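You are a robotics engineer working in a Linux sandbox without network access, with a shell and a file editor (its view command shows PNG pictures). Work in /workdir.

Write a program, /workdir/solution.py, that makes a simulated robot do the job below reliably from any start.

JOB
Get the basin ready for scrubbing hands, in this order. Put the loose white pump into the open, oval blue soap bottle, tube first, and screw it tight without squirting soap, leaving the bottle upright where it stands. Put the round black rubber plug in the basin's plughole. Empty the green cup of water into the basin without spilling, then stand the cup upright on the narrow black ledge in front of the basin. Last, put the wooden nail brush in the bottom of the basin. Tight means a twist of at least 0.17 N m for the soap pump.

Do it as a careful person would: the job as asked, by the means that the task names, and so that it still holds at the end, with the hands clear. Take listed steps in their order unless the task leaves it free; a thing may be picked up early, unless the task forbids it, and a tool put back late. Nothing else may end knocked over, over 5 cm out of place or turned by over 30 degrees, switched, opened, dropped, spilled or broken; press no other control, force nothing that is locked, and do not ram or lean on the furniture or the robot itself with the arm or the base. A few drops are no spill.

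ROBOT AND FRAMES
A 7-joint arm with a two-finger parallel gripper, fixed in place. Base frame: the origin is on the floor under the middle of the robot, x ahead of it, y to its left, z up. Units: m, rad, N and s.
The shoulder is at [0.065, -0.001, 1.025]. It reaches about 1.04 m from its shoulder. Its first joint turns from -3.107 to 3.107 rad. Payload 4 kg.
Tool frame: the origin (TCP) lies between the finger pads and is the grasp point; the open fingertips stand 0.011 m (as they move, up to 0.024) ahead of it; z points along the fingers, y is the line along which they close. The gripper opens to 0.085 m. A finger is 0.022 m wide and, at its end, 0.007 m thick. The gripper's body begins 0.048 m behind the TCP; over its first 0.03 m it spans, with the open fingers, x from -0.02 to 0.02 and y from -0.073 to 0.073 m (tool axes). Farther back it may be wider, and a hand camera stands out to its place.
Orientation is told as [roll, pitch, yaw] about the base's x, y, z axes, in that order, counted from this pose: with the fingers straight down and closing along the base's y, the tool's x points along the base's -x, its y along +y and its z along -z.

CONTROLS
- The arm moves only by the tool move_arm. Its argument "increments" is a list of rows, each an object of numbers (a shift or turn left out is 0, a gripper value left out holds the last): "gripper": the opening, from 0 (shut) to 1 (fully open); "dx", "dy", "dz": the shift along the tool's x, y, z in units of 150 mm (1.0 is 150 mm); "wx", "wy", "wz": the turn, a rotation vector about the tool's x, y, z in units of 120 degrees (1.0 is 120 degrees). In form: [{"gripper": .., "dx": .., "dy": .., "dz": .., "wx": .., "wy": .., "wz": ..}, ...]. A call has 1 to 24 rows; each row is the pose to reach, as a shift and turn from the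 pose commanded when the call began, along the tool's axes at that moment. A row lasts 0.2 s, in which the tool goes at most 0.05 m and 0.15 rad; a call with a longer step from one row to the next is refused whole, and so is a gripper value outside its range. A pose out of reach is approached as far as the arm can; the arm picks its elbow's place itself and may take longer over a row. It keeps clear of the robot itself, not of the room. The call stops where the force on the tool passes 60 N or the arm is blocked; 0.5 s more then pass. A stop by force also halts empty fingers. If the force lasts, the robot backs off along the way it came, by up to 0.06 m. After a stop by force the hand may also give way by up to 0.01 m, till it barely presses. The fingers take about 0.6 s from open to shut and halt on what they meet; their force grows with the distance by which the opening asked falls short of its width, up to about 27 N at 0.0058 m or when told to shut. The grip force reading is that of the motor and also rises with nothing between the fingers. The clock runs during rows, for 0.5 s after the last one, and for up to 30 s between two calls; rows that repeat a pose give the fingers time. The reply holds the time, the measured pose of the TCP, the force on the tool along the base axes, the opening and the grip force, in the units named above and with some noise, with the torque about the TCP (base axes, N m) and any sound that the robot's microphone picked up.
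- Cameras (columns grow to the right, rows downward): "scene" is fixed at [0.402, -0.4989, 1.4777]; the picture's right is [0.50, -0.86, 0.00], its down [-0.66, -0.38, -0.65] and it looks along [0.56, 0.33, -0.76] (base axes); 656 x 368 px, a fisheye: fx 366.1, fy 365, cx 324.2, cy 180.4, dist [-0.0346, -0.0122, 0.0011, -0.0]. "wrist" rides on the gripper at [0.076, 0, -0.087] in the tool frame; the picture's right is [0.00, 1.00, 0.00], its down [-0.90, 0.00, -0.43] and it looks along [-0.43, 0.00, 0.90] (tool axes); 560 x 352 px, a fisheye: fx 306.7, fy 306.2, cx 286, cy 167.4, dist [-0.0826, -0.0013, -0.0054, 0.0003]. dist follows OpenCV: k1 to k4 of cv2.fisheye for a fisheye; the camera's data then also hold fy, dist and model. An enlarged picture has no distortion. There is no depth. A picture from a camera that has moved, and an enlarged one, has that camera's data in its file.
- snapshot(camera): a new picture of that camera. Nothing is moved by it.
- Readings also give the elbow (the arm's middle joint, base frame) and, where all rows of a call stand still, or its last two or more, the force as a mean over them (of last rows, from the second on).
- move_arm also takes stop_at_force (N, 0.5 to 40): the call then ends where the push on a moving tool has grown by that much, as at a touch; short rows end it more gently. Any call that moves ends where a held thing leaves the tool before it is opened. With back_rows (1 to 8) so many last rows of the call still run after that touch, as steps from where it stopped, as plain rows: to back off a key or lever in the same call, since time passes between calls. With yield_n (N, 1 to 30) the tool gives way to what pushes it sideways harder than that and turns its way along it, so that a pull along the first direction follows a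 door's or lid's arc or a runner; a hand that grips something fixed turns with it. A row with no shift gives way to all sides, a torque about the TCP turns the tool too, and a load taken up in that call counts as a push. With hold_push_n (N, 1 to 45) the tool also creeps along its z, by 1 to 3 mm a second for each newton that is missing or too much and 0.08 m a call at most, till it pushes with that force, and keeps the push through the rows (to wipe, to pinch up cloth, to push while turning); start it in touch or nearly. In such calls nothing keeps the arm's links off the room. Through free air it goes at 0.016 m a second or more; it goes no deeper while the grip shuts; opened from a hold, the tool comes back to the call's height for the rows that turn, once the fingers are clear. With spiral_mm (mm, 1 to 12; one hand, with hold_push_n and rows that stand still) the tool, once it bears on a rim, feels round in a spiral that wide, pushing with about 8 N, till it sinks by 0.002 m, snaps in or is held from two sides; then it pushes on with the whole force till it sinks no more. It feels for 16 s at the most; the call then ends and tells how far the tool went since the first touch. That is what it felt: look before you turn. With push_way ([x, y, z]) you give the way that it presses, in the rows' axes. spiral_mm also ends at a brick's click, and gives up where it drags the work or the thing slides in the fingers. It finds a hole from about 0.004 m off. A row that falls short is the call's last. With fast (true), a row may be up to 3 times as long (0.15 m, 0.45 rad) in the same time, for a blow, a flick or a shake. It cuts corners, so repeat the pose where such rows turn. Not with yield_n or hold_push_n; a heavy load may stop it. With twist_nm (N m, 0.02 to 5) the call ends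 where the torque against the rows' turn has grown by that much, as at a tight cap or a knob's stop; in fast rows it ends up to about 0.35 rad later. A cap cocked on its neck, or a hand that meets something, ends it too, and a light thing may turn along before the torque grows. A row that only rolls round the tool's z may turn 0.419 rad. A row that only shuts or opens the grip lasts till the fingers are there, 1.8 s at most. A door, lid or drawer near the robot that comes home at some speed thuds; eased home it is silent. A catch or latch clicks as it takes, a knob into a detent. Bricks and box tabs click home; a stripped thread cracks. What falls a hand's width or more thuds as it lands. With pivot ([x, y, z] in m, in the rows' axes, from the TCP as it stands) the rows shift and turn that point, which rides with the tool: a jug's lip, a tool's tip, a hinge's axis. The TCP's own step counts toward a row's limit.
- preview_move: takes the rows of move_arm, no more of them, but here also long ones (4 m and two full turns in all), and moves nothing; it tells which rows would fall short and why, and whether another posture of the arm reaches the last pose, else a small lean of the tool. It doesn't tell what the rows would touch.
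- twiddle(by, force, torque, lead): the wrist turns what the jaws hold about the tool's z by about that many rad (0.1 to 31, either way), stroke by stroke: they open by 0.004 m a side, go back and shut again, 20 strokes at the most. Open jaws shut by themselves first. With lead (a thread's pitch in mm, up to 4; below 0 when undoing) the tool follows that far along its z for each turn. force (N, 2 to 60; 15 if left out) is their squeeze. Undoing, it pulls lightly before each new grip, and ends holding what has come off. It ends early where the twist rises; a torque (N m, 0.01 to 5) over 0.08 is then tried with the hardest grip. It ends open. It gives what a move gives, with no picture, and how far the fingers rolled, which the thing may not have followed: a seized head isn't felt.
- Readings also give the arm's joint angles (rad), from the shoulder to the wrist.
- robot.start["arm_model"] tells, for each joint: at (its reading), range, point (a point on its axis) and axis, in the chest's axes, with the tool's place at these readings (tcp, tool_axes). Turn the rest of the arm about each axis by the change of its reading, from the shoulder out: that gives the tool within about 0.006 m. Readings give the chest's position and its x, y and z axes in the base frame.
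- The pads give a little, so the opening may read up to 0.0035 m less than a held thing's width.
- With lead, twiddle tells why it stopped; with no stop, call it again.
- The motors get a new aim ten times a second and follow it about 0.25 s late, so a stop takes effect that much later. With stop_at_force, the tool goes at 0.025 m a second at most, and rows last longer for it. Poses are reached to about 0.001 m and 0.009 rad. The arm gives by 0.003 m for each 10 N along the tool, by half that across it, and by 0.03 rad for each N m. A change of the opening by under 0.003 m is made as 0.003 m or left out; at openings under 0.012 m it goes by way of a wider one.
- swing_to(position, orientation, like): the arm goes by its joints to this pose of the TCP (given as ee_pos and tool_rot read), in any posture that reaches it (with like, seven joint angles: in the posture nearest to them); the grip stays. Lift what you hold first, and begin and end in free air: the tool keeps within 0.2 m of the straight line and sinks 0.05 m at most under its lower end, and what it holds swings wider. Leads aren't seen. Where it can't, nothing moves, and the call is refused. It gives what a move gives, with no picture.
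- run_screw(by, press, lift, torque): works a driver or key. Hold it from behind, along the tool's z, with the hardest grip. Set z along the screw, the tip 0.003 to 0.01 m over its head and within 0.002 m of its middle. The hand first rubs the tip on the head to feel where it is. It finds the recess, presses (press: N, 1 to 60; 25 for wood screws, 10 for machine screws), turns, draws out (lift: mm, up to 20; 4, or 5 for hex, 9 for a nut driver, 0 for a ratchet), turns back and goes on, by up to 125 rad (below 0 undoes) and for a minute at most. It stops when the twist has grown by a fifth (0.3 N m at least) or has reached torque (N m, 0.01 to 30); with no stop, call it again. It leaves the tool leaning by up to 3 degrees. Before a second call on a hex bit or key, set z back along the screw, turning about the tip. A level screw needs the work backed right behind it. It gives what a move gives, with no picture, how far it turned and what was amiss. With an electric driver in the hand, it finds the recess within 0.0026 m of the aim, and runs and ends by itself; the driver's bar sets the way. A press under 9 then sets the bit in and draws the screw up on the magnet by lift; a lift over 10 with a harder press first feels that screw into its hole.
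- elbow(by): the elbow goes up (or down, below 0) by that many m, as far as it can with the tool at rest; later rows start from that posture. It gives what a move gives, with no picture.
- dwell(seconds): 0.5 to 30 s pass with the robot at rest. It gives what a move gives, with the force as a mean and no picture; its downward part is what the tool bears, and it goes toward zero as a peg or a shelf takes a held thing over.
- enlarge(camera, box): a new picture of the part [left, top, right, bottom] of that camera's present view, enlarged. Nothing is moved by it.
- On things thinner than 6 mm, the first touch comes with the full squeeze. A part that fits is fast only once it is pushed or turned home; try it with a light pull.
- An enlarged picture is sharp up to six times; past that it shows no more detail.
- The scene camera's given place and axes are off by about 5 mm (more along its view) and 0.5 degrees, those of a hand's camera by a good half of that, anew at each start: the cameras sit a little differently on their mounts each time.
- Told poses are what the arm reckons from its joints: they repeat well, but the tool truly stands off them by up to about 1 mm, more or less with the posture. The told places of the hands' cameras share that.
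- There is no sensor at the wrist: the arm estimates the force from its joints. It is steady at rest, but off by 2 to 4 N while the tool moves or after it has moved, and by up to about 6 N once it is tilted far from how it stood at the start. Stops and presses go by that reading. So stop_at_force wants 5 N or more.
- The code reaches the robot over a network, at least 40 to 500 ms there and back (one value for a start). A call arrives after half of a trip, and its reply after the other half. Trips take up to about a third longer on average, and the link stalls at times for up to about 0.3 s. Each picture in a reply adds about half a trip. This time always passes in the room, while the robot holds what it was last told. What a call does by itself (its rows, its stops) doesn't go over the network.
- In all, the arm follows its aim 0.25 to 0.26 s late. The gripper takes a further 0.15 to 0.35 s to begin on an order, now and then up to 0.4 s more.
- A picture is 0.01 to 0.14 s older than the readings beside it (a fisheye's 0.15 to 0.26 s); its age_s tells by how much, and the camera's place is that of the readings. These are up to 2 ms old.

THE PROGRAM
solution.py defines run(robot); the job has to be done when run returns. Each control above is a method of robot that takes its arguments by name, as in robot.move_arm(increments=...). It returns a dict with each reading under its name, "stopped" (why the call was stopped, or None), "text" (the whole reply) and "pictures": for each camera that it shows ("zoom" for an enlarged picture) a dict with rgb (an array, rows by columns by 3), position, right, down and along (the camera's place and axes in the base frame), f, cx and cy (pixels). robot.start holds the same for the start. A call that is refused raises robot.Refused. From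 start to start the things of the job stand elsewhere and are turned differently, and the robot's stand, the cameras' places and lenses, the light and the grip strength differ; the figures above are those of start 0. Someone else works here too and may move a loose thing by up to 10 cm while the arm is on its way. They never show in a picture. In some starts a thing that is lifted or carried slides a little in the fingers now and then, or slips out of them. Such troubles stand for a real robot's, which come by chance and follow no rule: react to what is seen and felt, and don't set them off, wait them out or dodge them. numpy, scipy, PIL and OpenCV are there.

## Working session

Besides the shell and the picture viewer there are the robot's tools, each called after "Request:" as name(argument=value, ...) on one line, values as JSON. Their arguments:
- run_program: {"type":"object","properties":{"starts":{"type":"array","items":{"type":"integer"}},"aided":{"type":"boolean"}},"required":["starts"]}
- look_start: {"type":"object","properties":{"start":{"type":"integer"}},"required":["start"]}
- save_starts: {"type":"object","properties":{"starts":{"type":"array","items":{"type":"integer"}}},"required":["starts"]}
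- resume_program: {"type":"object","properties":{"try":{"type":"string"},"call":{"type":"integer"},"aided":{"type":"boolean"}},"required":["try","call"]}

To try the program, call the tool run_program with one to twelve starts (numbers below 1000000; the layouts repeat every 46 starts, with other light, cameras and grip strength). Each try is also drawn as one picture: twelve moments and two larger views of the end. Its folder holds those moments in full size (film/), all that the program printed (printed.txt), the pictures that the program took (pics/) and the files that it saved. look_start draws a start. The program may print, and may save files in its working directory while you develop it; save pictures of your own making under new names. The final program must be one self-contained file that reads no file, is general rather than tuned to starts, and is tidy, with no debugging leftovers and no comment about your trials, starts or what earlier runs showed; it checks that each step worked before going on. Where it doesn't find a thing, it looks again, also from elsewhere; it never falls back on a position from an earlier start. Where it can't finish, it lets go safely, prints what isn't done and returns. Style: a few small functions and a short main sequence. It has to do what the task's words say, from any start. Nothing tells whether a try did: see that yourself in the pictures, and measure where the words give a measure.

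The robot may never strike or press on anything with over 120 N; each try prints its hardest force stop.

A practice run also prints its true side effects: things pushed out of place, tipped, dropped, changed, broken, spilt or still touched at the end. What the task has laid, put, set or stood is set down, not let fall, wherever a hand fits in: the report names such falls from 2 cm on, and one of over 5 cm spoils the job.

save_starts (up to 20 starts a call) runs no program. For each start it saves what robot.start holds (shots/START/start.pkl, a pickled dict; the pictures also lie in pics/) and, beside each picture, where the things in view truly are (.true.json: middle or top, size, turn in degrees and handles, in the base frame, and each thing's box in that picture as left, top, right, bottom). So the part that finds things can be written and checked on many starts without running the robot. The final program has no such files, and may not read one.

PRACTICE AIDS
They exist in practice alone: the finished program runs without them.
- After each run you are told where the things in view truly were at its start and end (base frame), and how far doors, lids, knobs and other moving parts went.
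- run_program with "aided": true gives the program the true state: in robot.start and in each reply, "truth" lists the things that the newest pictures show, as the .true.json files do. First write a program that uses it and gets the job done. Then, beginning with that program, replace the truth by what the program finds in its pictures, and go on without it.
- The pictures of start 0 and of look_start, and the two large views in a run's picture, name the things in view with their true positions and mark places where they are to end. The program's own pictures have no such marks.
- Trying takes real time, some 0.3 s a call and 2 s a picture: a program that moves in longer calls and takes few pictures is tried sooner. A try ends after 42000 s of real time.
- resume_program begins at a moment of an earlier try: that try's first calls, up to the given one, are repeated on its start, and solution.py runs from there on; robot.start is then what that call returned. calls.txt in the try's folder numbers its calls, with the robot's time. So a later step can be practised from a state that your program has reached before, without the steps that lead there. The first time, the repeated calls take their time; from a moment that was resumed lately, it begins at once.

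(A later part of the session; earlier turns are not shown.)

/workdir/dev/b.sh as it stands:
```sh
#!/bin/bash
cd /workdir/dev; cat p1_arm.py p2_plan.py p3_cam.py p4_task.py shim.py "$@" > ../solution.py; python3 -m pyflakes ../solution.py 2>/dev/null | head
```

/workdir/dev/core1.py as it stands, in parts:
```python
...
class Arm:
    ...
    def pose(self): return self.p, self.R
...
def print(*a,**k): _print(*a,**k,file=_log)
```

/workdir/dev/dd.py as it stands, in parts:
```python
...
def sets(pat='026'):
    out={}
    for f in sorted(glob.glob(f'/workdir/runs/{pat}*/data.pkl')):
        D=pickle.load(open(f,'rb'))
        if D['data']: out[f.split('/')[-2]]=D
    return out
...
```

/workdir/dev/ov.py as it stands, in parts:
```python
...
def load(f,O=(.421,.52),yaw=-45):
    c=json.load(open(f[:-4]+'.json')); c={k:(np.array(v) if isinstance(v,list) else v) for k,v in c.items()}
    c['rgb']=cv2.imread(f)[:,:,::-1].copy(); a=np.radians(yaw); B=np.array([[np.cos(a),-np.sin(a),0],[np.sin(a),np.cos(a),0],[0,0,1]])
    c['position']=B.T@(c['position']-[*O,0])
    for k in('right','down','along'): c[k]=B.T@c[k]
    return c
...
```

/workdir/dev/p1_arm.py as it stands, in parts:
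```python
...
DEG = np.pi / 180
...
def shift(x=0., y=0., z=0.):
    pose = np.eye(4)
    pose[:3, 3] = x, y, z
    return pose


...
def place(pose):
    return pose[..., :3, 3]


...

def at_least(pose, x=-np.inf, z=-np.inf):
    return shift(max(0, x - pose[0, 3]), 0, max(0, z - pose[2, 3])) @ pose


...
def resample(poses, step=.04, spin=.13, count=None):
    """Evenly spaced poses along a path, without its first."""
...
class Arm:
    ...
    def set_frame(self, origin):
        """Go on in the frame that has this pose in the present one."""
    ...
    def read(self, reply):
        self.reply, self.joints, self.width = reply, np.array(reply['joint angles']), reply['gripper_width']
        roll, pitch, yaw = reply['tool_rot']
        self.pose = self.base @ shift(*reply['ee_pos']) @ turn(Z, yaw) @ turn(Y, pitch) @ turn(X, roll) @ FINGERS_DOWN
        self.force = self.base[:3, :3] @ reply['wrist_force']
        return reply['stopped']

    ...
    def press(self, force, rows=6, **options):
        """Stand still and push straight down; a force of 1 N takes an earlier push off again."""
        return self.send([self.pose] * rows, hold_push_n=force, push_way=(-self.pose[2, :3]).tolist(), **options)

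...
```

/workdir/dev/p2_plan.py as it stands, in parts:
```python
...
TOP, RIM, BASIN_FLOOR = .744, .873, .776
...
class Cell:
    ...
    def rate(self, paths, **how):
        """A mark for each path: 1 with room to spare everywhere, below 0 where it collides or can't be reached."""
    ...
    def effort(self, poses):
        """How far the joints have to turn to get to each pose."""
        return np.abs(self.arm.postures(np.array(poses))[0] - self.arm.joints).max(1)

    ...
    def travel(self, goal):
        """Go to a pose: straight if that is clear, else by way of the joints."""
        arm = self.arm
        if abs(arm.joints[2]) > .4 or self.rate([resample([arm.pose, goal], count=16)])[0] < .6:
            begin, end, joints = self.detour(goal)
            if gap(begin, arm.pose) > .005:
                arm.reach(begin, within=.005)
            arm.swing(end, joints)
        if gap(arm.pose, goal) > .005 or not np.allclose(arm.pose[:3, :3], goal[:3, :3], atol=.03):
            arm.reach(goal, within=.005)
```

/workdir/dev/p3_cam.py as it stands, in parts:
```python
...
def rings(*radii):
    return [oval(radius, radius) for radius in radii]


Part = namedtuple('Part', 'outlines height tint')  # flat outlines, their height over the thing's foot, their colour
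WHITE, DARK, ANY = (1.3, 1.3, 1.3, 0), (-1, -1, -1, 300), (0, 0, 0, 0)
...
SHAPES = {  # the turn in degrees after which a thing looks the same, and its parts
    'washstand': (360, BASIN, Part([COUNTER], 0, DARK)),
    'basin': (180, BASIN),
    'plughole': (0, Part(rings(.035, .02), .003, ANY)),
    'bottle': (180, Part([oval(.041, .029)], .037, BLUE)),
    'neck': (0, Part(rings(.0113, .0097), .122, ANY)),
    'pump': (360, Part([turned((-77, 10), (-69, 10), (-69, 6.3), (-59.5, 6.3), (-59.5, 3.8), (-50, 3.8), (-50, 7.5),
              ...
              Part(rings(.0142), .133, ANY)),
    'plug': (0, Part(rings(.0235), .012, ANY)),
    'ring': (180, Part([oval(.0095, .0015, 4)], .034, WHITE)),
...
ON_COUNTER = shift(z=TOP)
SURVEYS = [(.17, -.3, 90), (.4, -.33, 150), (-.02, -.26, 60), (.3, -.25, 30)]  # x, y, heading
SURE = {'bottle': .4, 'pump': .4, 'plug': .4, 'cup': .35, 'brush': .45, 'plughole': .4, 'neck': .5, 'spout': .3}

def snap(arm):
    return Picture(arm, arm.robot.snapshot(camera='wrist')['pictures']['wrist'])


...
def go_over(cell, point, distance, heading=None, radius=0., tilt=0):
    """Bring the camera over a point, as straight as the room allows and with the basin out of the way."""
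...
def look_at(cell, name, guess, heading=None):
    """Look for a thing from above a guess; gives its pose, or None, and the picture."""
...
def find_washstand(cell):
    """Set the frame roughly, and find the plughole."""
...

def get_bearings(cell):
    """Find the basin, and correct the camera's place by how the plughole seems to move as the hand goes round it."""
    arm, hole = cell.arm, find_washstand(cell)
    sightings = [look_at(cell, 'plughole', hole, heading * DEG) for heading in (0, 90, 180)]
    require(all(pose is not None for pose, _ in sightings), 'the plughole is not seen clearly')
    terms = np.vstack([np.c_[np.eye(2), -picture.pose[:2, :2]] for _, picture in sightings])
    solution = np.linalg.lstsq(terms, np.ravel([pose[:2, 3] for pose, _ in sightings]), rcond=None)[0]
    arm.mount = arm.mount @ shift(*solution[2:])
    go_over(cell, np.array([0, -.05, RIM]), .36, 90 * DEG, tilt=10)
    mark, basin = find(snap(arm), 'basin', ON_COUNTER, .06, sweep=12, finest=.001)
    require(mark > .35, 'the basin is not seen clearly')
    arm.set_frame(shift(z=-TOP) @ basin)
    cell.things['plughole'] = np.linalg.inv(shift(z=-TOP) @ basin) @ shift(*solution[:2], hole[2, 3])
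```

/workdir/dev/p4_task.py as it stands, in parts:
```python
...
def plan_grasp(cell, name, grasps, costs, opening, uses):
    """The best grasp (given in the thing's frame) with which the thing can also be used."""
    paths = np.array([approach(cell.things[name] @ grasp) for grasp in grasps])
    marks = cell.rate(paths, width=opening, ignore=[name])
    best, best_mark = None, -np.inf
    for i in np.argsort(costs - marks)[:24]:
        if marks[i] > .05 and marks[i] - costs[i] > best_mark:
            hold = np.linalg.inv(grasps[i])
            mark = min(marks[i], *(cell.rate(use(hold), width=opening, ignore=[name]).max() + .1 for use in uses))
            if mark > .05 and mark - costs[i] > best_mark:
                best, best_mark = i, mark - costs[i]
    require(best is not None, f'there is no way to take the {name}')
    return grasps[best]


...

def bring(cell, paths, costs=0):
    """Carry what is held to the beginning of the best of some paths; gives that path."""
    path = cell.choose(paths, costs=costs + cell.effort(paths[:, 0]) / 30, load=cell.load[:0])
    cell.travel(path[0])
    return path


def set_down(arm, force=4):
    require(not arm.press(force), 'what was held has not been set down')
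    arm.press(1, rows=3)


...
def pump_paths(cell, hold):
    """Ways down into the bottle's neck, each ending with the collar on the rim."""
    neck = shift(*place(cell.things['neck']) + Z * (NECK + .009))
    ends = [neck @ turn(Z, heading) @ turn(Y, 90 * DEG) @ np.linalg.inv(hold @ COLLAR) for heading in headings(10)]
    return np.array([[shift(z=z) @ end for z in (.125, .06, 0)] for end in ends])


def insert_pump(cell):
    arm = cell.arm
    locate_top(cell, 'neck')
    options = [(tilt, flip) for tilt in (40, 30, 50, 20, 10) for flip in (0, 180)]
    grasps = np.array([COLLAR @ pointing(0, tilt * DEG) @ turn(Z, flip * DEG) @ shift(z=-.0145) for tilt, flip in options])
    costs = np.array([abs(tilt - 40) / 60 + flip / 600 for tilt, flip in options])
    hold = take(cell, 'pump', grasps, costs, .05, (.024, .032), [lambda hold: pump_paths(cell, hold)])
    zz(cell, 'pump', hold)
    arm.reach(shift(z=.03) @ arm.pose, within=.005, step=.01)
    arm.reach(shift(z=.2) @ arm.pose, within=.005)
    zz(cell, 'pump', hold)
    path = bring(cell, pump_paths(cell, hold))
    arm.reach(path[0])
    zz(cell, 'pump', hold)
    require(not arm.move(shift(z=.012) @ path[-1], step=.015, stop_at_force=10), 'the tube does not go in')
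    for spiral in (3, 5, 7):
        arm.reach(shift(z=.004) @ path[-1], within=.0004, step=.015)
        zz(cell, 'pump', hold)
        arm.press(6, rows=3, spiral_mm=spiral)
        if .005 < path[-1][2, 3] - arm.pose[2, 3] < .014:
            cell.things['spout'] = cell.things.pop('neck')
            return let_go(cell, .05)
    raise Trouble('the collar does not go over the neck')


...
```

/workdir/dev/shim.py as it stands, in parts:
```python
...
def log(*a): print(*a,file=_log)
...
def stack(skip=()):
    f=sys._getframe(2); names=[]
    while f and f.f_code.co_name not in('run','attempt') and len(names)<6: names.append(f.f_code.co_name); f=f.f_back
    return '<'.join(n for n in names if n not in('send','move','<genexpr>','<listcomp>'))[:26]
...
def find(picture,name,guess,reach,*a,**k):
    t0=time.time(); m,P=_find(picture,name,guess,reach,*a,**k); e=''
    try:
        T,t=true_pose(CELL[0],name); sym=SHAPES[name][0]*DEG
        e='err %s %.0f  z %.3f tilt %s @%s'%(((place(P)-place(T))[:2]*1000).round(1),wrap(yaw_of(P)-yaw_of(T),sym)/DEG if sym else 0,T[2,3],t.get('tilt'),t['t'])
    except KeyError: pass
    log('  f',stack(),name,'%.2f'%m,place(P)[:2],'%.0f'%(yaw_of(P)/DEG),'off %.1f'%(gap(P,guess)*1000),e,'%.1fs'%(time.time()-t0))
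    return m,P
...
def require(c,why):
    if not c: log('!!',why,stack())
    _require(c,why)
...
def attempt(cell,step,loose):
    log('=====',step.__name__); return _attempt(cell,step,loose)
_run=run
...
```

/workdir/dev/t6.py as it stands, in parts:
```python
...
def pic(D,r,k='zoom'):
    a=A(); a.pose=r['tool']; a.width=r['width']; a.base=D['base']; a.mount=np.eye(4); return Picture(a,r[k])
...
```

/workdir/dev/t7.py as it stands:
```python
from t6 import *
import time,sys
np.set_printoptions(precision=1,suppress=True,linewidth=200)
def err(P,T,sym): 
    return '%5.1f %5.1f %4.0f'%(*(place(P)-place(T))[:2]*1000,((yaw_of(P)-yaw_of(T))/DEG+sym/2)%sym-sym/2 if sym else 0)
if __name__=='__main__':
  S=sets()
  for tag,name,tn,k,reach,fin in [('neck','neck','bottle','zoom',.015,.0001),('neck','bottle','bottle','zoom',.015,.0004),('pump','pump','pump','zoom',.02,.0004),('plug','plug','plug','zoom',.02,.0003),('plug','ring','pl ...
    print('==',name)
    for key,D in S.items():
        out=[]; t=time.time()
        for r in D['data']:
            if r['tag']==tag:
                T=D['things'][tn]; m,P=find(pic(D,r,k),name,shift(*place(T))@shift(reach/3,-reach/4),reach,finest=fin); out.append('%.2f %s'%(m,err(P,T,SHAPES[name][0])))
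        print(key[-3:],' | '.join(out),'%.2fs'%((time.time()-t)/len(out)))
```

```bash
cd /workdir/dev && python3 - <<'E'
s=open('p1_arm.py').read()
s=s.replace('''def at_least(''','''def angle_between(a, b):
    return Rotation.from_matrix(a[:3, :3].T @ b[:3, :3]).magnitude()


def at_least(''')
open('p1_arm.py','w').write(s)
s=open('p2_plan.py').read()
s=s.replace('''        """Go to a pose: straight if that is clear, else by way of the joints."""
        arm = self.arm
        if abs(arm.joints[2]) > .4 or self.rate([resample([arm.pose, goal], count=16)])[0] < .6:
''','''        """Go to a pose: straight if that is clear and leaves the elbow up, else by way of the joints."""
        arm = self.arm
        if (abs(arm.joints[2]) > .5 or angle_between(arm.pose, goal) > .8
                or self.rate([resample([arm.pose, goal], count=16)])[0] < .6):
''').replace("or not np.allclose(arm.pose[:3, :3], goal[:3, :3], atol=.03):","or angle_between(arm.pose, goal) > .03:")
open('p2_plan.py','w').write(s)
E
./b.sh; cat > l.sh <<'E'
#!/bin/bash
# usage: l.sh width grep-pattern [dirs]
cd /workdir; w=${1:-200}; p=${2:-.}; shift; shift; ds="$@"; [ -z "$ds" ] && { n=$(ls -d runs/* | tail -1 | cut -c6-8); ds=$(ls -d runs/${n}_*); }
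for d in $ds; do echo "## $d"; grep -E "$p" $d/log.txt | sed 's/array(//g; s/; the commanded pose now.*//; s/\[ */[/g; s/  */ /g; s/\([[ -]\)0\./\1./g; s/ @None//; s/ tilt None//; s/ [.0-9]*s$//' | cut -c1-$w; done; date
E
```

```text
(no output)
```

Request:
run_program(starts=[100,130,140], aided=true)

```text
start 100: the program ran to its end; ended at 254 s after 151 calls; force stops 0; side effects: none; picture: runs/028_start100/film.png
truly, at the start (base frame, m): blue soap bottle middle [0.254, 0.405, 0.805], turned -51.0 degrees; rubber basin plug middle [0.382, 0.256, 0.763], turned 143.0 degrees; plughole top [0.419, 0.585, 0.772], turned -45.0 degrees; plastic cup middle [0.436, 0.115, 0.794], turned -37.0 degrees; white basin middle [0.421, 0.591, 0.808], turned -45.0 degrees; basin ledge top [0.249, 0.419, 0.744], turned -45.0 degrees; nail brush middle [0.17, 0.499, 0.761], turned -34.0 degrees; basin top [0.421, 0.591, 0.78], turned -45.0 degrees; soap pump middle [0.299, 0.391, 0.758], turned 26.0 degrees; soap pump head middle [0.328, 0.314, 0.755], slid to -0.0 (shut 0.0, open 0.011)
truly, at the end (base frame, m): blue soap bottle middle [0.253, 0.405, 0.805], turned -51.0 degrees; rubber basin plug middle [0.382, 0.256, 0.763], turned 143.0 degrees; plughole top [0.419, 0.585, 0.772], turned -45.0 degrees; plastic cup middle [0.436, 0.115, 0.794], turned -37.0 degrees; white basin middle [0.421, 0.591, 0.808], turned -45.0 degrees; basin ledge top [0.249, 0.419, 0.744], turned -45.0 degrees; nail brush middle [0.17, 0.499, 0.761], turned -34.0 degrees; basin top [0.421, 0.591, 0.78], turned -45.0 degrees; soap pump head middle [0.321, 0.311, 0.756], slid to -0.0 (shut 0.0, open 0.011); soap pump middle [0.294, 0.39, 0.758], turned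 24.0 degrees; tap knob middle [0.497, 0.661, 1.034], turned to 0.0 degrees (shut 0.0, open 90.0)
truly, parts that move: soap pump head slides from 0 (shut) to 11 (open) mm: -0 at the start, -0 to -0 on the way, -0 at the end; tap knob turns from 0 (shut) to 90 (open) degrees: 0 at the start, 0 to 0 on the way, 0 at the end
insert_pump: there is no clear way
insert_pump: there is no clear way
insert_pump: there is no clear way
insert_pump: there is no clear way
Not done: put the pump into the bottle; screw the pump tight; plug the basin; empty the cup and stand it on the ledge; put the brush in the basin

start 130: the program ran to its end; ended at 322 s after 164 calls; force stops 0; side effects: none; picture: runs/028_start130/film.png
truly, at the start (base frame, m): blue soap bottle middle [0.289, 0.37, 0.805], turned -51.0 degrees; rubber basin plug middle [0.423, 0.246, 0.763], turned 78.0 degrees; plughole top [0.454, 0.55, 0.772], turned -45.0 degrees; plastic cup middle [0.49, 0.123, 0.794], turned 55.0 degrees; white basin middle [0.457, 0.556, 0.808], turned -45.0 degrees; nail brush middle [0.206, 0.425, 0.761], turned -131.0 degrees; basin top [0.457, 0.556, 0.78], turned -45.0 degrees
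truly, at the end (base frame, m): blue soap bottle middle [0.286, 0.367, 0.805], turned -56.0 degrees; rubber basin plug middle [0.423, 0.246, 0.763], turned 78.0 degrees; plughole top [0.454, 0.55, 0.772], turned -45.0 degrees; plastic cup middle [0.49, 0.123, 0.794], turned 55.0 degrees; white basin middle [0.457, 0.556, 0.808], turned -45.0 degrees; nail brush middle [0.206, 0.425, 0.761], turned -131.0 degrees; basin top [0.457, 0.556, 0.78], turned -45.0 degrees; soap pump head middle [0.349, 0.271, 0.756], slid to -0.0 (shut 0.0, open 0.011); soap pump middle [0.325, 0.35, 0.758], turned 22.0 degrees; tap knob middle [0.532, 0.626, 1.034], turned to 0.0 degrees (shut 0.0, open 90.0)
truly, parts that move: tap knob turns from 0 (shut) to 90 (open) degrees: 0 at the start, 0 to 0 on the way, 0 at the end; soap pump head slides from 0 (shut) to 11 (open) mm: -0 at the start, -0 to -0 on the way, -0 at the end
insert_pump: there is no clear way
insert_pump: there is no clear way
insert_pump: there is no clear way
insert_pump: there is no clear way
Not done: put the pump into the bottle; screw the pump tight; plug the basin; empty the cup and stand it on the ledge; put the brush in the basin

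start 140: the program ran to its end; ended at 237 s after 159 calls; force stops 0; side effects: none; picture: runs/028_start140/film.png
truly, at the start (base frame, m): blue soap bottle middle [0.37, -0.289, 0.805], turned -141.0 degrees; rubber basin plug middle [0.296, -0.461, 0.763], turned 56.0 degrees; plughole top [0.55, -0.455, 0.772], turned -135.0 degrees; plastic cup middle [0.002, -0.36, 0.794], turned -120.0 degrees; white basin middle [0.556, -0.457, 0.808], turned -135.0 degrees; nail brush middle [0.541, -0.179, 0.761], turned 97.0 degrees; basin top [0.556, -0.457, 0.78], turned -135.0 degrees; soap pump head middle [0.278, -0.364, 0.755], slid to -0.0 (shut 0.0, open 0.011); soap pump middle [0.356, -0.335, 0.758], turned -64.0 degrees; tap knob middle [0.626, -0.532, 1.034], turned to 0.0 degrees (shut 0.0, open 90.0)
truly, at the end (base frame, m): blue soap bottle middle [0.369, -0.288, 0.805], turned -143.0 degrees; rubber basin plug middle [0.296, -0.461, 0.763], turned 56.0 degrees; plughole top [0.55, -0.455, 0.772], turned -135.0 degrees; plastic cup middle [0.002, -0.36, 0.794], turned -120.0 degrees; white basin middle [0.556, -0.457, 0.808], turned -135.0 degrees; nail brush middle [0.541, -0.179, 0.761], turned 97.0 degrees; basin top [0.556, -0.457, 0.78], turned -135.0 degrees; soap pump head middle [0.275, -0.357, 0.756], slid to -0.0 (shut 0.0, open 0.011); soap pump middle [0.353, -0.328, 0.758], turned -64.0 degrees; tap knob middle [0.626, -0.532, 1.034], turned to 0.0 degrees (shut 0.0, open 90.0)
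truly, parts that move: soap pump head slides from 0 (shut) to 11 (open) mm: -0 at the start, -0 to -0 on the way, -0 at the end; tap knob turns from 0 (shut) to 90 (open) degrees: 0 at the start, 0 to 0 on the way, 0 at the end
insert_pump: there is no clear way
insert_pump: there is no clear way
insert_pump: there is no clear way
insert_pump: there is no clear way
Not done: put the pump into the bottle; screw the pump tight; plug the basin; empty the cup and stand it on the ledge; put the brush in the basin
```

```bash
cd /workdir/dev && ./l.sh 170 '^(!!|  H|==)' | head -30; ./l.sh 150 . runs/028_start130 | sed -n '3,12p;44,66p'
```

```text
## runs/028_start100
===== get_bearings
===== insert_pump
 H pump in tool [-1.4 .4 -.6] world [1.5 -.1 -.5] tilt 90 expected 90 @ None None
 H pump in tool [-1.7 -.1 .4] world [1. -.5 -1.4] tilt 90 expected 90 @ None None
!! there is no clear way choose<bring<insert_pump
 H pump in tool [.6 -.2 1.1] world [-1.2 .3 -.5] tilt 90 expected 90 @ None None
 H pump in tool [.4 -.7 .3] world [-.7 -.4 . ] tilt 90 expected 90 @ None None
!! there is no clear way choose<bring<insert_pump
 H pump in tool [-.5 .4 .2] world [.4 .3 -.5] tilt 90 expected 90 @ None None
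 H pump in tool [.1 .1 .5] world [-.3 .3 -.3] tilt 90 expected 90 @ None None
!! there is no clear way choose<bring<insert_pump
 H pump in tool [.4 -. 1. ] world [-.9 .3 -.5] tilt 90 expected 90 @ None None
 H pump in tool [.2 -.1 1.5] world [-1.1 .3 -1. ] tilt 90 expected 90 @ None None
!! there is no clear way choose<bring<insert_pump
## runs/028_start130
===== get_bearings
===== insert_pump
 H pump in tool [1.2 -1. 1.6] world [-2.1 -.3 -.5] tilt 90 expected 90 @ None None
 H pump in tool [.5 -.3 1.9] world [-1.6 .2 -1.1] tilt 90 expected 90 @ None None
!! there is no clear way choose<bring<insert_pump
 H pump in tool [.6 -.5 1.2] world [-1.3 -.1 -.5] tilt 90 expected 90 @ None None
 H pump in tool [-.1 -.4 1.9] world [-1.2 .1 -1.5] tilt 90 expected 90 @ None None
!! there is no clear way choose<bring<insert_pump
 H pump in tool [.7 -.7 1.3] world [-1.5 -.2 -.5] tilt 90 expected 90 @ None None
 H pump in tool [1.5 -1. 2.2] world [-2.8 .1 -.7] tilt 90 expected 90 @ None None
!! there is no clear way choose<bring<insert_pump
 H pump in tool [1.2 -.2 1.7] world [-1.9 .6 -.5] tilt 90 expected 90 @ None None
 H pump in tool [.9 -1.2 2.4] world [-2.5 -.2 -1.3] tilt 90 expected 90 @ None None
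!! there is no clear way choose<bring<insert_pump
===== get_bearings
m set_frame<find_washstand<g .0 [.0202 .3756 1.1904] q [1.4 .2 -.3 1.2 .1 1.8 1.4] F [. . .] w .0851 .0 
 f find_washstand<get_bearing washstand .40 [.4549 .5524] -45 off 715.6 err [-2.1 -3.6] 0 z .808 tilt 0
m set_frame<find_washstand<g .0 [-.1824 -.4324 1.1904] q [1.4 .2 -.3 1.2 .1 1.8 1.4] F [. . .] w .0851 .0 
m reach<travel<go_over<look_ 5.3 [.0205 -.4326 1.1903] q [1.1 -.1 -.1 1.5 -. 1.8 2. ] F [-1. 1. .] w .0851 .0 
m swing<travel<go_over<look_ 9.1 [.0302 -.0076 .8708] q [.7 .9 . 1. -.5 1.1 1.6] F [-1. 1. -.] w .0851 .1 
 f look_at<find_washstand<get plughole .45 [.0022 -.0027] 0 off 3.5 err [1.1 -.4] 0 z .772
m swing<travel<go_over<look_ 20.9 [.0196 -.0249 .8708] q [1.1 .8 -. 1.3 .5 .9 -1.4] F [-. 1. 1.] w .0851 .1 
m reach<travel<go_over<look_ 22.7 [-.0184 -.0244 .8708] q [1.2 .9 . 1.2 .5 .9 -1.4] F [-2. -. 1.] w .0851 .0 
 f look_at<get_bearings plughole .48 [-.0004 -.0053] 0 off 3.6 err [-1.4 -2.9] 0 z .772
m grip<take<insert_pump 91.2 [.1144 -.25 .7694] q [. .9 -.4 2. -.8 .6 2.5] F [. 1. .] w .0277 40.5 
 H pump in tool [1.2 -1. 1.6] world [-2.1 -.3 -.5] tilt 90 expected 90 @ None None
m reach<insert_pump 93.9 [.1146 -.2495 .7995] q [. .8 -.4 2. -.8 .6 2.4] F [-. 1. -.] w .0277 40.6 
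m reach<insert_pump 96.8 [.1146 -.2486 .9989] q [.1 .4 -.3 1.8 -.7 1.1 2. ] F [-1. 1. -1.] w .0277 41.3 
 H pump in tool [.5 -.3 1.9] world [-1.6 .2 -1.1] tilt 90 expected 90 @ None None
!! there is no clear way choose<bring<insert_pump
m press<free_hand 99.3 [.115 -.2486 .997 ] q [.1 .4 -.3 1.8 -.7 1.1 2. ] F [-1. . -.] w .0277 41.3 
m grip<free_hand 100.4 [.1149 -.2486 .9971] q [.1 .4 -.3 1.8 -.7 1.1 2. ] F [-1. . -.] w .0277 41.0 
m free_hand 102.0 [.1148 -.2495 1.0603] q [.1 .3 -.3 1.7 -.6 1.3 1.9] F [-1. 1. -1.] w .0277 40.6 
m reach<travel<free_hand 104.4 [.1136 -.2496 .9198] q [.1 .5 -.4 1.9 -.7 .9 2.1] F [. . .] w .0277 40.8 
m free_hand 110.7 [.1141 -.25 .7848] q [. .8 -.4 2. -.8 .6 2.4] F [-1. 1. -.] w .0277 40.5 
m press<set_down<free_hand 112.8 [.1143 -.2495 .7769] q [. .9 -.4 2. -.8 .6 2.4] F [-. . 1.] w .0277 41.2 
m press<set_down<free_hand 114.2 [.1143 -.2495 .7771] q [. .9 -.4 2. -.8 .6 2.4] F [-. . 1.] w .0277 40.9 
m grip<let_go<free_hand 115.7 [.1143 -.2495 .7771] q [. .9 -.4 2. -.8 .6 2.4] F [-. 1. 1.] w .0524 .1 
m let_go<free_hand 117.9 [.1329 -.2568 .9006] q [. .6 -.3 1.9 -.7 .9 2.2] F [. . -1.] w .0524 .1 
m swing<travel<go_over<surve 124.8 [.1703 -.272 1.0834] q [.6 . -. 1.7 -. 1.1 .2] F [-. -. 1.] w .0524 .0 
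 f survey bottle .61 [.0031 -.2536] -6 off 157.4 err [-13.8 -.8] 0 z .805 tilt 0
 f survey pump .71 [.0679 -.2378] 159 off 109.3 err [-1.8 2.2] -2 z .758 tilt 90
 f survey plug 1.20 [.198 -.2444] 0 off 81.3 err [-1.4 1.4] 0 z .763 tilt 0
 f survey cup .65 [.3335 -.2838] 0 off 185.3 err [-.2 1.6] 0 z .794 tilt 0
 f survey brush .83 [-.0866 -.2719] -84 off 239.6 err [-5.9 .8] 2 z .761 tilt 0
m swing<travel<go_over<look_ 134.4 [.0252 -.2756 .9426] q [.8 .2 . 2.1 -.6 .6 1.3] F [-1. . 2.] w .0524 .1 
 f look_at<locate<locate_top< bottle .49 [.0157 -.251 ] -4 off 12.9 err [-1.2 1.8] 1 z .805 tilt 0
```

```bash
cd /workdir/dev && cat > t12.py <<'E'
from t7 import *
S=sets()
SHAPES['o']=(0,Part(rings(.035),.003,ANY)); SHAPES['i']=(0,Part(rings(.02),.003,ANY))
ds=np.arange(-.012,.0121,.001)
for key,D in S.items():
    T=D['things']; R={r['tag']:r for r in D['data']}; out=[]
    for n,tag,tn in(('o','plughole','plughole'),('i','plughole','plughole'),('neck','neck','bottle'),('plug','plug','plug'),('cup','cup','cup')):
        p=pic(D,R[tag]); P=find(p,n,T[tn],.015)[1]
        m=np.array([find(p,n,shift(z=d)@P,.003,finest=.0002)[0] for d in ds]); w=np.clip(m-(m.max()-.15),0,None)
        out.append('%s %5.1f (%.2f)'%(n,(ds*w).sum()/w.sum()*1000,m.max()))
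    print(key[-3:],' '.join(out))
E
python3 t12.py
```

```text
100 o   3.8 (1.12) i   4.8 (1.37) neck   2.4 (1.04) plug  -2.2 (1.23) cup   0.0 (0.84)
105 o   1.5 (1.18) i   2.6 (1.42) neck   2.1 (1.05) plug  -5.1 (1.38) cup  -2.9 (0.86)
110 o   2.6 (1.16) i   4.2 (1.44) neck   1.7 (1.05) plug  -4.7 (1.16) cup  -2.0 (0.87)
115 o  -0.3 (1.18) i   1.4 (1.37) neck  -0.6 (1.07) plug  -6.1 (1.29) cup  -3.8 (0.81)
120 o   6.0 (1.19) i   7.4 (1.46) neck   4.8 (1.08) plug  -1.1 (1.35) cup   1.1 (0.88)
125 o   3.9 (1.21) i   5.4 (1.39) neck   0.6 (1.15) plug  -2.7 (1.33) cup  -0.1 (0.87)
135 o   4.7 (1.10) i   6.0 (1.34) neck   3.9 (1.08) plug  -1.6 (1.29) cup   1.1 (0.82)
140 o   8.6 (1.13) i  10.3 (1.42) neck   7.7 (1.02) plug   1.8 (1.22) cup   4.2 (0.86)
145 o   5.0 (1.23) i   6.5 (1.43) neck   4.8 (1.06) plug  -1.1 (1.38) cup   0.8 (0.89)
```

```bash
cd /workdir/dev && python3 - <<'E'
s=open('p3_cam.py').read()
s=s.replace("rings(.035, .02)","rings(.0357, .0205)").replace("rings(.0113, .0097)","rings(.0115, .0099)").replace("rings(.0235)","rings(.0232)").replace("'plughole': .4,","'plughole': .3,")
a=s.index("def get_bearings(")
s=s[:a]+'''def calibrate(cell, hole):
    """Correct the camera's place by the plughole's size and by how it seems to move as the hand goes round it."""
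    terms, seen = [], []
    for heading in (0, 90, 180):
        pose, picture = look_at(cell, 'plughole', hole, heading * DEG)
        require(pose is not None, 'the plughole is not seen clearly')
        fits = [find(picture, 'plughole', shift(z=rise) @ pose, .003, finest=.0002) for rise in np.linspace(-.011, .011, 23)]
        seen.extend(place(max(fits, key=lambda fit: fit[0])[1]) - place(hole))
        terms.extend(np.c_[X, Y, -picture.pose[:3, :3]])
    x, y, *error = np.linalg.lstsq(terms, seen, rcond=None)[0]
    cell.arm.mount = cell.arm.mount @ shift(*error)
    return shift(x, y) @ hole


def get_bearings(cell):
    hole = calibrate(cell, find_washstand(cell))
    go_over(cell, np.array([0, -.05, RIM]), .36, 90 * DEG, tilt=10)
    mark, basin = find(snap(cell.arm), 'basin', ON_COUNTER, .06, sweep=12, finest=.001)
    require(mark > .35, 'the basin is not seen clearly')
    origin = shift(z=-TOP) @ basin
    cell.arm.set_frame(origin)
    cell.things['plughole'] = np.linalg.inv(origin) @ hole
'''
open('p3_cam.py','w').write(s)
s=open('p4_task.py').read()
s=s.replace('''def bring(cell, paths, costs=0):''','''def bring(cell, paths, ignore=()):''').replace("costs=costs + cell.effort(paths[:, 0]) / 30, load=cell.load[:0])","costs=cell.effort(paths[:, 0]) / 30, load=cell.load[:0], ignore=ignore)")
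s=s.replace("path = bring(cell, pump_paths(cell, hold))","path = bring(cell, pump_paths(cell, hold), ignore=['neck'])")
s=s.replace('''def set_down(arm, force=4):
    require(not arm.press(force), 'what was held has not been set down')
    arm.press(1, rows=3)
''','''def set_down(arm, force=9):
    """Lower what is held till it is borne, and take the push off again."""
    for _ in range(3):
        require(not arm.press(force, rows=9), 'what was held has got away')
        if arm.force[2] > force / 2:
            break
    arm.press(1, rows=4)
''')
s=s.replace("ignore=[name]).max() + .1","ignore=[name, 'neck']).max() + .1")
open('p4_task.py','w').write(s)
s=open('shim.py').read()
s=s.replace("    log('  f',","    if 'calibrate' not in stack() or 'look_at' in stack(): log('  f',").replace("log('=====',step.__name__);","log('=====',step.__name__,place(cell.arm.mount)*1000);")
open('shim.py','w').write(s)
E
./b.sh
```

```text
(no output)
```

Request:
run_program(starts=[100,140], aided=true)

```text
start 100: the program ran to its end; ended at 771 s after 406 calls; force stops 0; side effects: none; picture: runs/029_start100/film.png
truly, at the start (base frame, m): blue soap bottle middle [0.254, 0.405, 0.805], turned -51.0 degrees; rubber basin plug middle [0.382, 0.256, 0.763], turned 143.0 degrees; plughole top [0.419, 0.585, 0.772], turned -45.0 degrees; plastic cup middle [0.436, 0.115, 0.794], turned -37.0 degrees; white basin middle [0.421, 0.591, 0.808], turned -45.0 degrees; basin ledge top [0.249, 0.419, 0.744], turned -45.0 degrees; nail brush middle [0.17, 0.499, 0.761], turned -34.0 degrees; basin top [0.421, 0.591, 0.78], turned -45.0 degrees; soap pump middle [0.299, 0.391, 0.758], turned 26.0 degrees; soap pump head middle [0.328, 0.314, 0.755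], slid to -0.0 (shut 0.0, open 0.011)
truly, at the end (base frame, m): blue soap bottle middle [0.242, 0.408, 0.805], turned -39.0 degrees; plastic cup middle [0.507, 0.137, 0.794], turned -39.0 degrees; white basin middle [0.421, 0.591, 0.808], turned -45.0 degrees; basin ledge top [0.249, 0.419, 0.744], turned -45.0 degrees; nail brush middle [0.17, 0.499, 0.761], turned -34.0 degrees; spare pump head middle [0.688, -0.021, 0.895], slid to -0.0 (shut 0.0, open 0.011); spare pump middle [0.693, -0.014, 0.813], turned -37.0 degrees; clear spare bottle middle [0.693, -0.014, 0.805], turned -37.0 degrees; bar of soap middle [0.764, 0.078, 0.759], turned -35.0 degrees; soap pump head middle [0.239, 0.416, 0.895], slid to -0.0 (shut 0.0, open 0.011); soap pump middle [0.242, 0.408, 0.813], turned -158.0 degrees; blue refill cap middle [0.841, -0.007, 0.91], turned -53.0 degrees; soap refill bottle middle [0.841, -0.007, 0.83], turned -53.0 degrees; soap dish middle [0.873, 0.188, 0.756], turned 45.0 degrees
truly, parts that move: soap pump head slides from 0 (shut) to 11 (open) mm: -0 at the start, -0 to 0.6 on the way, -0 at the end; tap knob turns from 0 (shut) to 90 (open) degrees: 0 at the start, 0 to 0 on the way, 0 at the end; spare pump head slides from 0 (shut) to 11 (open) mm: -0 at the start, -0 to -0 on the way, -0 at the end
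empty_cup: it found no way there; nothing moved
empty_cup: it found no way there; nothing moved
empty_cup: it found no way there; nothing moved
empty_cup: it found no way there; nothing moved
Not done: empty the cup and stand it on the ledge; put the brush in the basin

start 140: the program ran to its end; ended at 675 s after 398 calls; force stops 0; side effects: none; picture: runs/029_start140/film.png
truly, at the start (base frame, m): blue soap bottle middle [0.37, -0.289, 0.805], turned -141.0 degrees; rubber basin plug middle [0.296, -0.461, 0.763], turned 56.0 degrees; plughole top [0.55, -0.455, 0.772], turned -135.0 degrees; plastic cup middle [0.002, -0.36, 0.794], turned -120.0 degrees; white basin middle [0.556, -0.457, 0.808], turned -135.0 degrees; nail brush middle [0.541, -0.179, 0.761], turned 97.0 degrees; basin top [0.556, -0.457, 0.78], turned -135.0 degrees; soap pump head middle [0.278, -0.364, 0.755], slid to -0.0 (shut 0.0, open 0.011); soap pump middle [0.356, -0.335, 0.758], turned -64.0 degrees; tap knob middle [0.626, -0.532, 1.034], turned to 0.0 degrees (shut 0.0, open 90.0)
truly, at the end (base frame, m): blue soap bottle middle [0.375, -0.284, 0.805], turned -155.0 degrees; rubber basin plug middle [0.55, -0.455, 0.791], turned -105.0 degrees; plughole top [0.55, -0.455, 0.772], turned -135.0 degrees; plastic cup middle [0.262, -0.403, 0.794], turned -119.0 degrees; white basin middle [0.556, -0.457, 0.808], turned -135.0 degrees; nail brush middle [0.508, -0.463, 0.798], turned 81.0 degrees; basin top [0.556, -0.457, 0.78], turned -135.0 degrees; soap pump head middle [0.383, -0.284, 0.895], slid to -0.0 (shut 0.0, open 0.011); soap pump middle [0.375, -0.284, 0.813], turned 88.0 degrees; tap knob middle [0.626, -0.532, 1.034],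 turned to 0.0 degrees (shut 0.0, open 90.0)
truly, parts that move: soap pump head slides from 0 (shut) to 11 (open) mm: -0 at the start, -0 to 0.8 on the way, -0 at the end; tap knob turns from 0 (shut) to 90 (open) degrees: 0 at the start, 0 to 0 on the way, 0 at the end; spare pump head slides from 0 (shut) to 11 (open) mm: -0 at the start, -0 to -0 on the way, -0 at the end
insert_pump: it found no way there; nothing moved
empty_cup: there is still water in the cup
```

```bash
cd /workdir/dev && ./l.sh 150 '^(!!|  H|==|  f (locate_top|still|locate<|look_at<locate<(put|emp|take)))|insert_pump.*(sank|felt|spiral)' runs/029_start100 | head -70; ./l.sh 150 . runs/029_start100 | grep -A14 '== empty_cup'
```

```text
## runs/029_start100
===== get_bearings [. . .]
===== insert_pump [-1.4263 1.6703 .0012]
 f locate_top<insert_pump neck 1.19 [.013 -.2496] -14 off .0 err [-1.5 -.6] 0 z .805 tilt 0
 f look_at<locate<take<insert pump .73 [.0664 -.2308] 160 off 1.8 err [-1.7 .3] -0 z .758 tilt 90
 f still_there<take<insert_pu pump .73 [.0656 -.2305] 160 off .8 err [-2.4 .5] -0 z .758 tilt 90
 f still_there<take<insert_pu pump .72 [.0656 -.2305] 160 off .8 err [-2.4 .5] -0 z .758 tilt 90
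 f still_there<take<insert_pu pump .76 [.0664 -.2308] 160 off .0 err [-1.7 .3] -0 z .758 tilt 90
 H pump in tool [-1.3 -.7 -.4] world [.9 -1.1 -.5] tilt 90 expected 90 @ None None
 H pump in tool [-1.6 . -.2] world [1.3 -.4 -.9] tilt 90 expected 90 @ None None
 H pump in tool [-1.2 -.3 -.9] world [.3 -.1 1.5] tilt 0 expected 0 @ None None
 H pump in tool [-1.8 .1 -.8] world [.3 .4 1.9] tilt 0 expected 0 @ None None
===== tighten_pump [-1.4263 1.6703 .0012]
 f locate_top<tighten_pump spout .52 [.012 -.253] -36 off 3.9 err [.3 -2.6] 0 z .817 tilt 0
 f locate_top<twist_head<tigh spout .54 [.0095 -.2535] -167 off 2.1 err [-2.9 -1.1] -2 z .816 tilt 0
 f locate_top<twist_head<tigh spout .51 [.0093 -.2535] 64 off 2.0 err [.4 1.1] 0 z .815 tilt 0
 f locate_top<twist_head<tigh spout .43 [.0091 -.2545] -68 off 2.1 err [.3 -1.3] -2 z .814 tilt 0
 f locate_top<twist_head<tigh spout .57 [.0071 -.2544] 166 off .9 err [-1.7 .2] 2 z .813 tilt 0
 f locate_top<twist_head<tigh spout .49 [.0038 -.2555] 38 off 2.2 err [-.1 -.2] -0 z .813 tilt 0
 f locate_top<twist_head<tigh spout .52 [.001 -.2546] 158 off 2.0 err [-2.9 .7] 0 z .813 tilt 0
===== put_plug [-1.4263 1.6703 .0012]
 f look_at<locate<take<put_pl plug 1.22 [.2087 -.2643] 0 off 1.0 err [-1.7 -.5] 0 z .763 tilt 0
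 f locate<take<put_plug ring .45 [.2087 -.2643] 12 off .0 err [-1.7 -.5] 4 z .763 tilt 0
 f still_there<take<put_plug plug 1.27 [.2078 -.2645] 12 off 1.0 err [-2.6 -.7] 0 z .763 tilt 0
 f still_there<take<put_plug plug 1.32 [.2087 -.2643] 12 off .0 err [-1.7 -.5] 0 z .763 tilt 0
 f still_there<take<put_plug plug 1.16 [.2089 -.2653] 12 off 1.0 err [-1.5 -1.5] 0 z .763 tilt 0
 H plug in tool [-1.2 1. -.2] world [.9 1.2 . ] tilt 1 expected 0 @ None None
 H plug in tool [-2. .8 4.6] world [1.3 .1 -4.9] tilt 1 expected 0 @ None None
 f look_at<locate<put_plug plug .96 [.0025 -.0054] 0 off .2 err [-1.4 -.4] 0 z .791 tilt 1
 f locate<put_plug ring .86 [.0025 -.0054] -36 off .0 err [-1.4 -.4] -2 z .791 tilt 1
===== empty_cup [-1.4263 1.6703 .0012]
 f look_at<locate<take<empty_ cup .73 [.346 -.3252] 0 off 1.7 err [-2.3 .1] 0 z .794 tilt 0
 f still_there<take<empty_cup cup .69 [.3483 -.326 ] 0 off 2.4 err [. -.7] 0 z .794 tilt 0
 f still_there<take<empty_cup cup .74 [.3475 -.326 ] 0 off 1.7 err [-.7 -.7] 0 z .794 tilt 0
 f still_there<take<empty_cup cup .78 [.3475 -.326 ] 0 off 1.7 err [-.7 -.7] 0 z .794 tilt 0
 H cup in tool [1. -.6 1.4] world [1.6 -.8 -. ] tilt 0 expected 0 @ None None
 H cup in tool [.5 -.4 1.2] world [1.2 -.6 -.3] tilt 0 expected 0 @ None None
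 H cup in tool [1.3 -.3 1.3] world [.7 1.7 .4] tilt 0 expected 0 @ None None
 H cup in tool [1.4 -1. 1.1] world [-.7 1.5 -1.1] tilt 112 expected 68 @ None None
 f look_at<locate<take<empty_ cup .79 [.3452 -.3264] 0 off 2.7 err [-2.3 -.4] 0 z .794 tilt 0
 f still_there<take<empty_cup cup .74 [.3475 -.3272] 0 off 2.4 err [-. -1.1] 0 z .794 tilt 0
 f still_there<take<empty_cup cup .73 [.3468 -.3272] 0 off 1.7 err [-.8 -1.1] 0 z .794 tilt 0
 f still_there<take<empty_cup cup .82 [.3475 -.3272] 0 off 2.4 err [-. -1.1] 0 z .794 tilt 0
 H cup in tool [.8 -.9 1.2] world [1.6 -.3 . ] tilt 0 expected 0 @ None None
 H cup in tool [.7 -.6 1.3] world [1.5 -.6 -.2] tilt 0 expected 0 @ None None
 H cup in tool [1.8 -.5 1.5] world [.7 2.1 .6] tilt 1 expected 0 @ None None
 H cup in tool [1.2 -.3 .8] world [-.3 .9 -1.1] tilt 112 expected 68 @ None None
 f look_at<locate<take<empty_ cup .80 [.345 -.3279] 0 off 2.5 err [-1.1 -.5] 0 z .794 tilt 0
 f still_there<take<empty_cup cup .12 [.3527 -.3295] 0 off 7.9 err [-30.9 -67.8] 0 z .794 tilt 0
 f look_at<locate<take<empty_ cup .09 [.3755 -.3002] 0 off 41.2 err [-8.2 -38.5] 0 z .794 tilt 0
 f look_at<locate<take<empty_ cup .82 [.3822 -.2622] 0 off 2.9 err [-1.4 -.5] 0 z .794 tilt 0
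 f still_there<take<empty_cup cup .71 [.3838 -.2622] 0 off 1.5 err [.1 -.5] 0 z .794 tilt 0
 f still_there<take<empty_cup cup .74 [.3838 -.2622] 0 off 1.5 err [.1 -.5] 0 z .794 tilt 0
 f still_there<take<empty_cup cup .84 [.383 -.263] 0 off 1.1 err [-.6 -1.3] 0 z .794 tilt 0
 H cup in tool [1.2 -.4 1.7] world [2.1 -.2 . ] tilt 0 expected 0 @ None None
 H cup in tool [1.4 -.1 2. ] world [2.4 -.5 . ] tilt 0 expected 0 @ None None
 H cup in tool [2. .2 1.6] world [1.4 2. .7] tilt 0 expected 0 @ None None
 H cup in tool [2. .4 1. ] world [-.1 .7 -2.2] tilt 112 expected 68 @ None None
 f look_at<locate<take<empty_ cup .82 [.3818 -.2612] 0 off 3.8 err [-1.1 -.3] 0 z .794 tilt 0
 f still_there<take<empty_cup cup .73 [.3826 -.2612] 0 off .8 err [-.3 -.3] 0 z .794 tilt 0
 f still_there<take<empty_cup cup .71 [.3826 -.2605] 0 off 1.1 err [-.3 .5] 0 z .794 tilt 0
 f still_there<take<empty_cup cup .77 [.3818 -.2605] 0 off .8 err [-1.1 .5] 0 z .794 tilt 0
 H cup in tool [.6 -.6 .8] world [1.1 .3 -. ] tilt 0 expected 0 @ None None
 H cup in tool [.8 -.2 .9] world [1.3 -.1 .1] tilt 0 expected 0 @ None None
 H cup in tool [1.7 . .7] world [.8 1.4 1. ] tilt 0 expected 0 @ None None
 H cup in tool [.9 -.7 .5] world [-.3 1. -.6] tilt 112 expected 68 @ None None
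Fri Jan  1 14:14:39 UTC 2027
===== empty_cup [-1.4263 1.6703 .0012]
m swing<travel<go_over<surve 404.4 [.1701 -.272 1.0832] q [.8 . . 1.8 -. 1.1 . ] F [-1. -1. -.] w .04 .1 
 f survey cup .67 [.3443 -.3254] 0 off 194.9 err [-4. -.1] 0 z .794 tilt 0
 f survey brush .74 [-.1167 -.2418] 12 off 275.2 err [-5.3 . ] 1 z .761 tilt 0
m reach<travel<go_over<look_ 409.1 [.352 -.3566 .9422] q [.1 .2 .2 2.2 -.7 .7 1.6] F [-2. . 1.] w .04 .1 
 f look_at<locate<take<empty_ cup .73 [.346 -.3252] 0 off 1.7 err [-2.3 .1] 0 z .794 tilt 0
m reach<travel<take<empty_cu 411.5 [.3518 -.3563 .9706] q [.1 .1 .2 2.1 -.6 .8 1.5] F [-2. . -.] w .04 .0 
m swing<travel<take<empty_cu 424.0 [.3067 -.2858 .97 ] q [.9 .8 . 1.3 .6 1.8 -2.5] F [-1. 1. -.] w .04 .0 
m reach<travel<take<empty_cu 425.0 [.3065 -.2863 .9155] q [.9 .9 . 1.4 .6 1.7 -2.6] F [-. 1. -.] w .04 .0 
m grip<take<empty_cup 426.4 [.3066 -.2858 .9145] q [.9 .9 . 1.4 .6 1.7 -2.6] F [. . -.] w .0848 .1 
 f still_there<take<empty_cup cup .69 [.3483 -.326 ] 0 off 2.4 err [. -.7] 0 z .794 tilt 0
m take<empty_cup 429.6 [.3071 -.2866 .8555] q [.9 1. . 1.4 .6 1.6 -2.6] F [-. . -.] w .0848 .1 
 f still_there<take<empty_cup cup .74 [.3475 -.326 ] 0 off 1.7 err [-.7 -.7] 0 z .794 tilt 0
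m take<empty_cup 431.5 [.3237 -.3025 .8379] q [.8 1. . 1.5 .6 1.5 -2.7] F [-1. 1. -.] w .0848 .1 
 f still_there<take<empty_cup cup .78 [.3475 -.326 ] 0 off 1.7 err [-.7 -.7] 0 z .794 tilt 0
```

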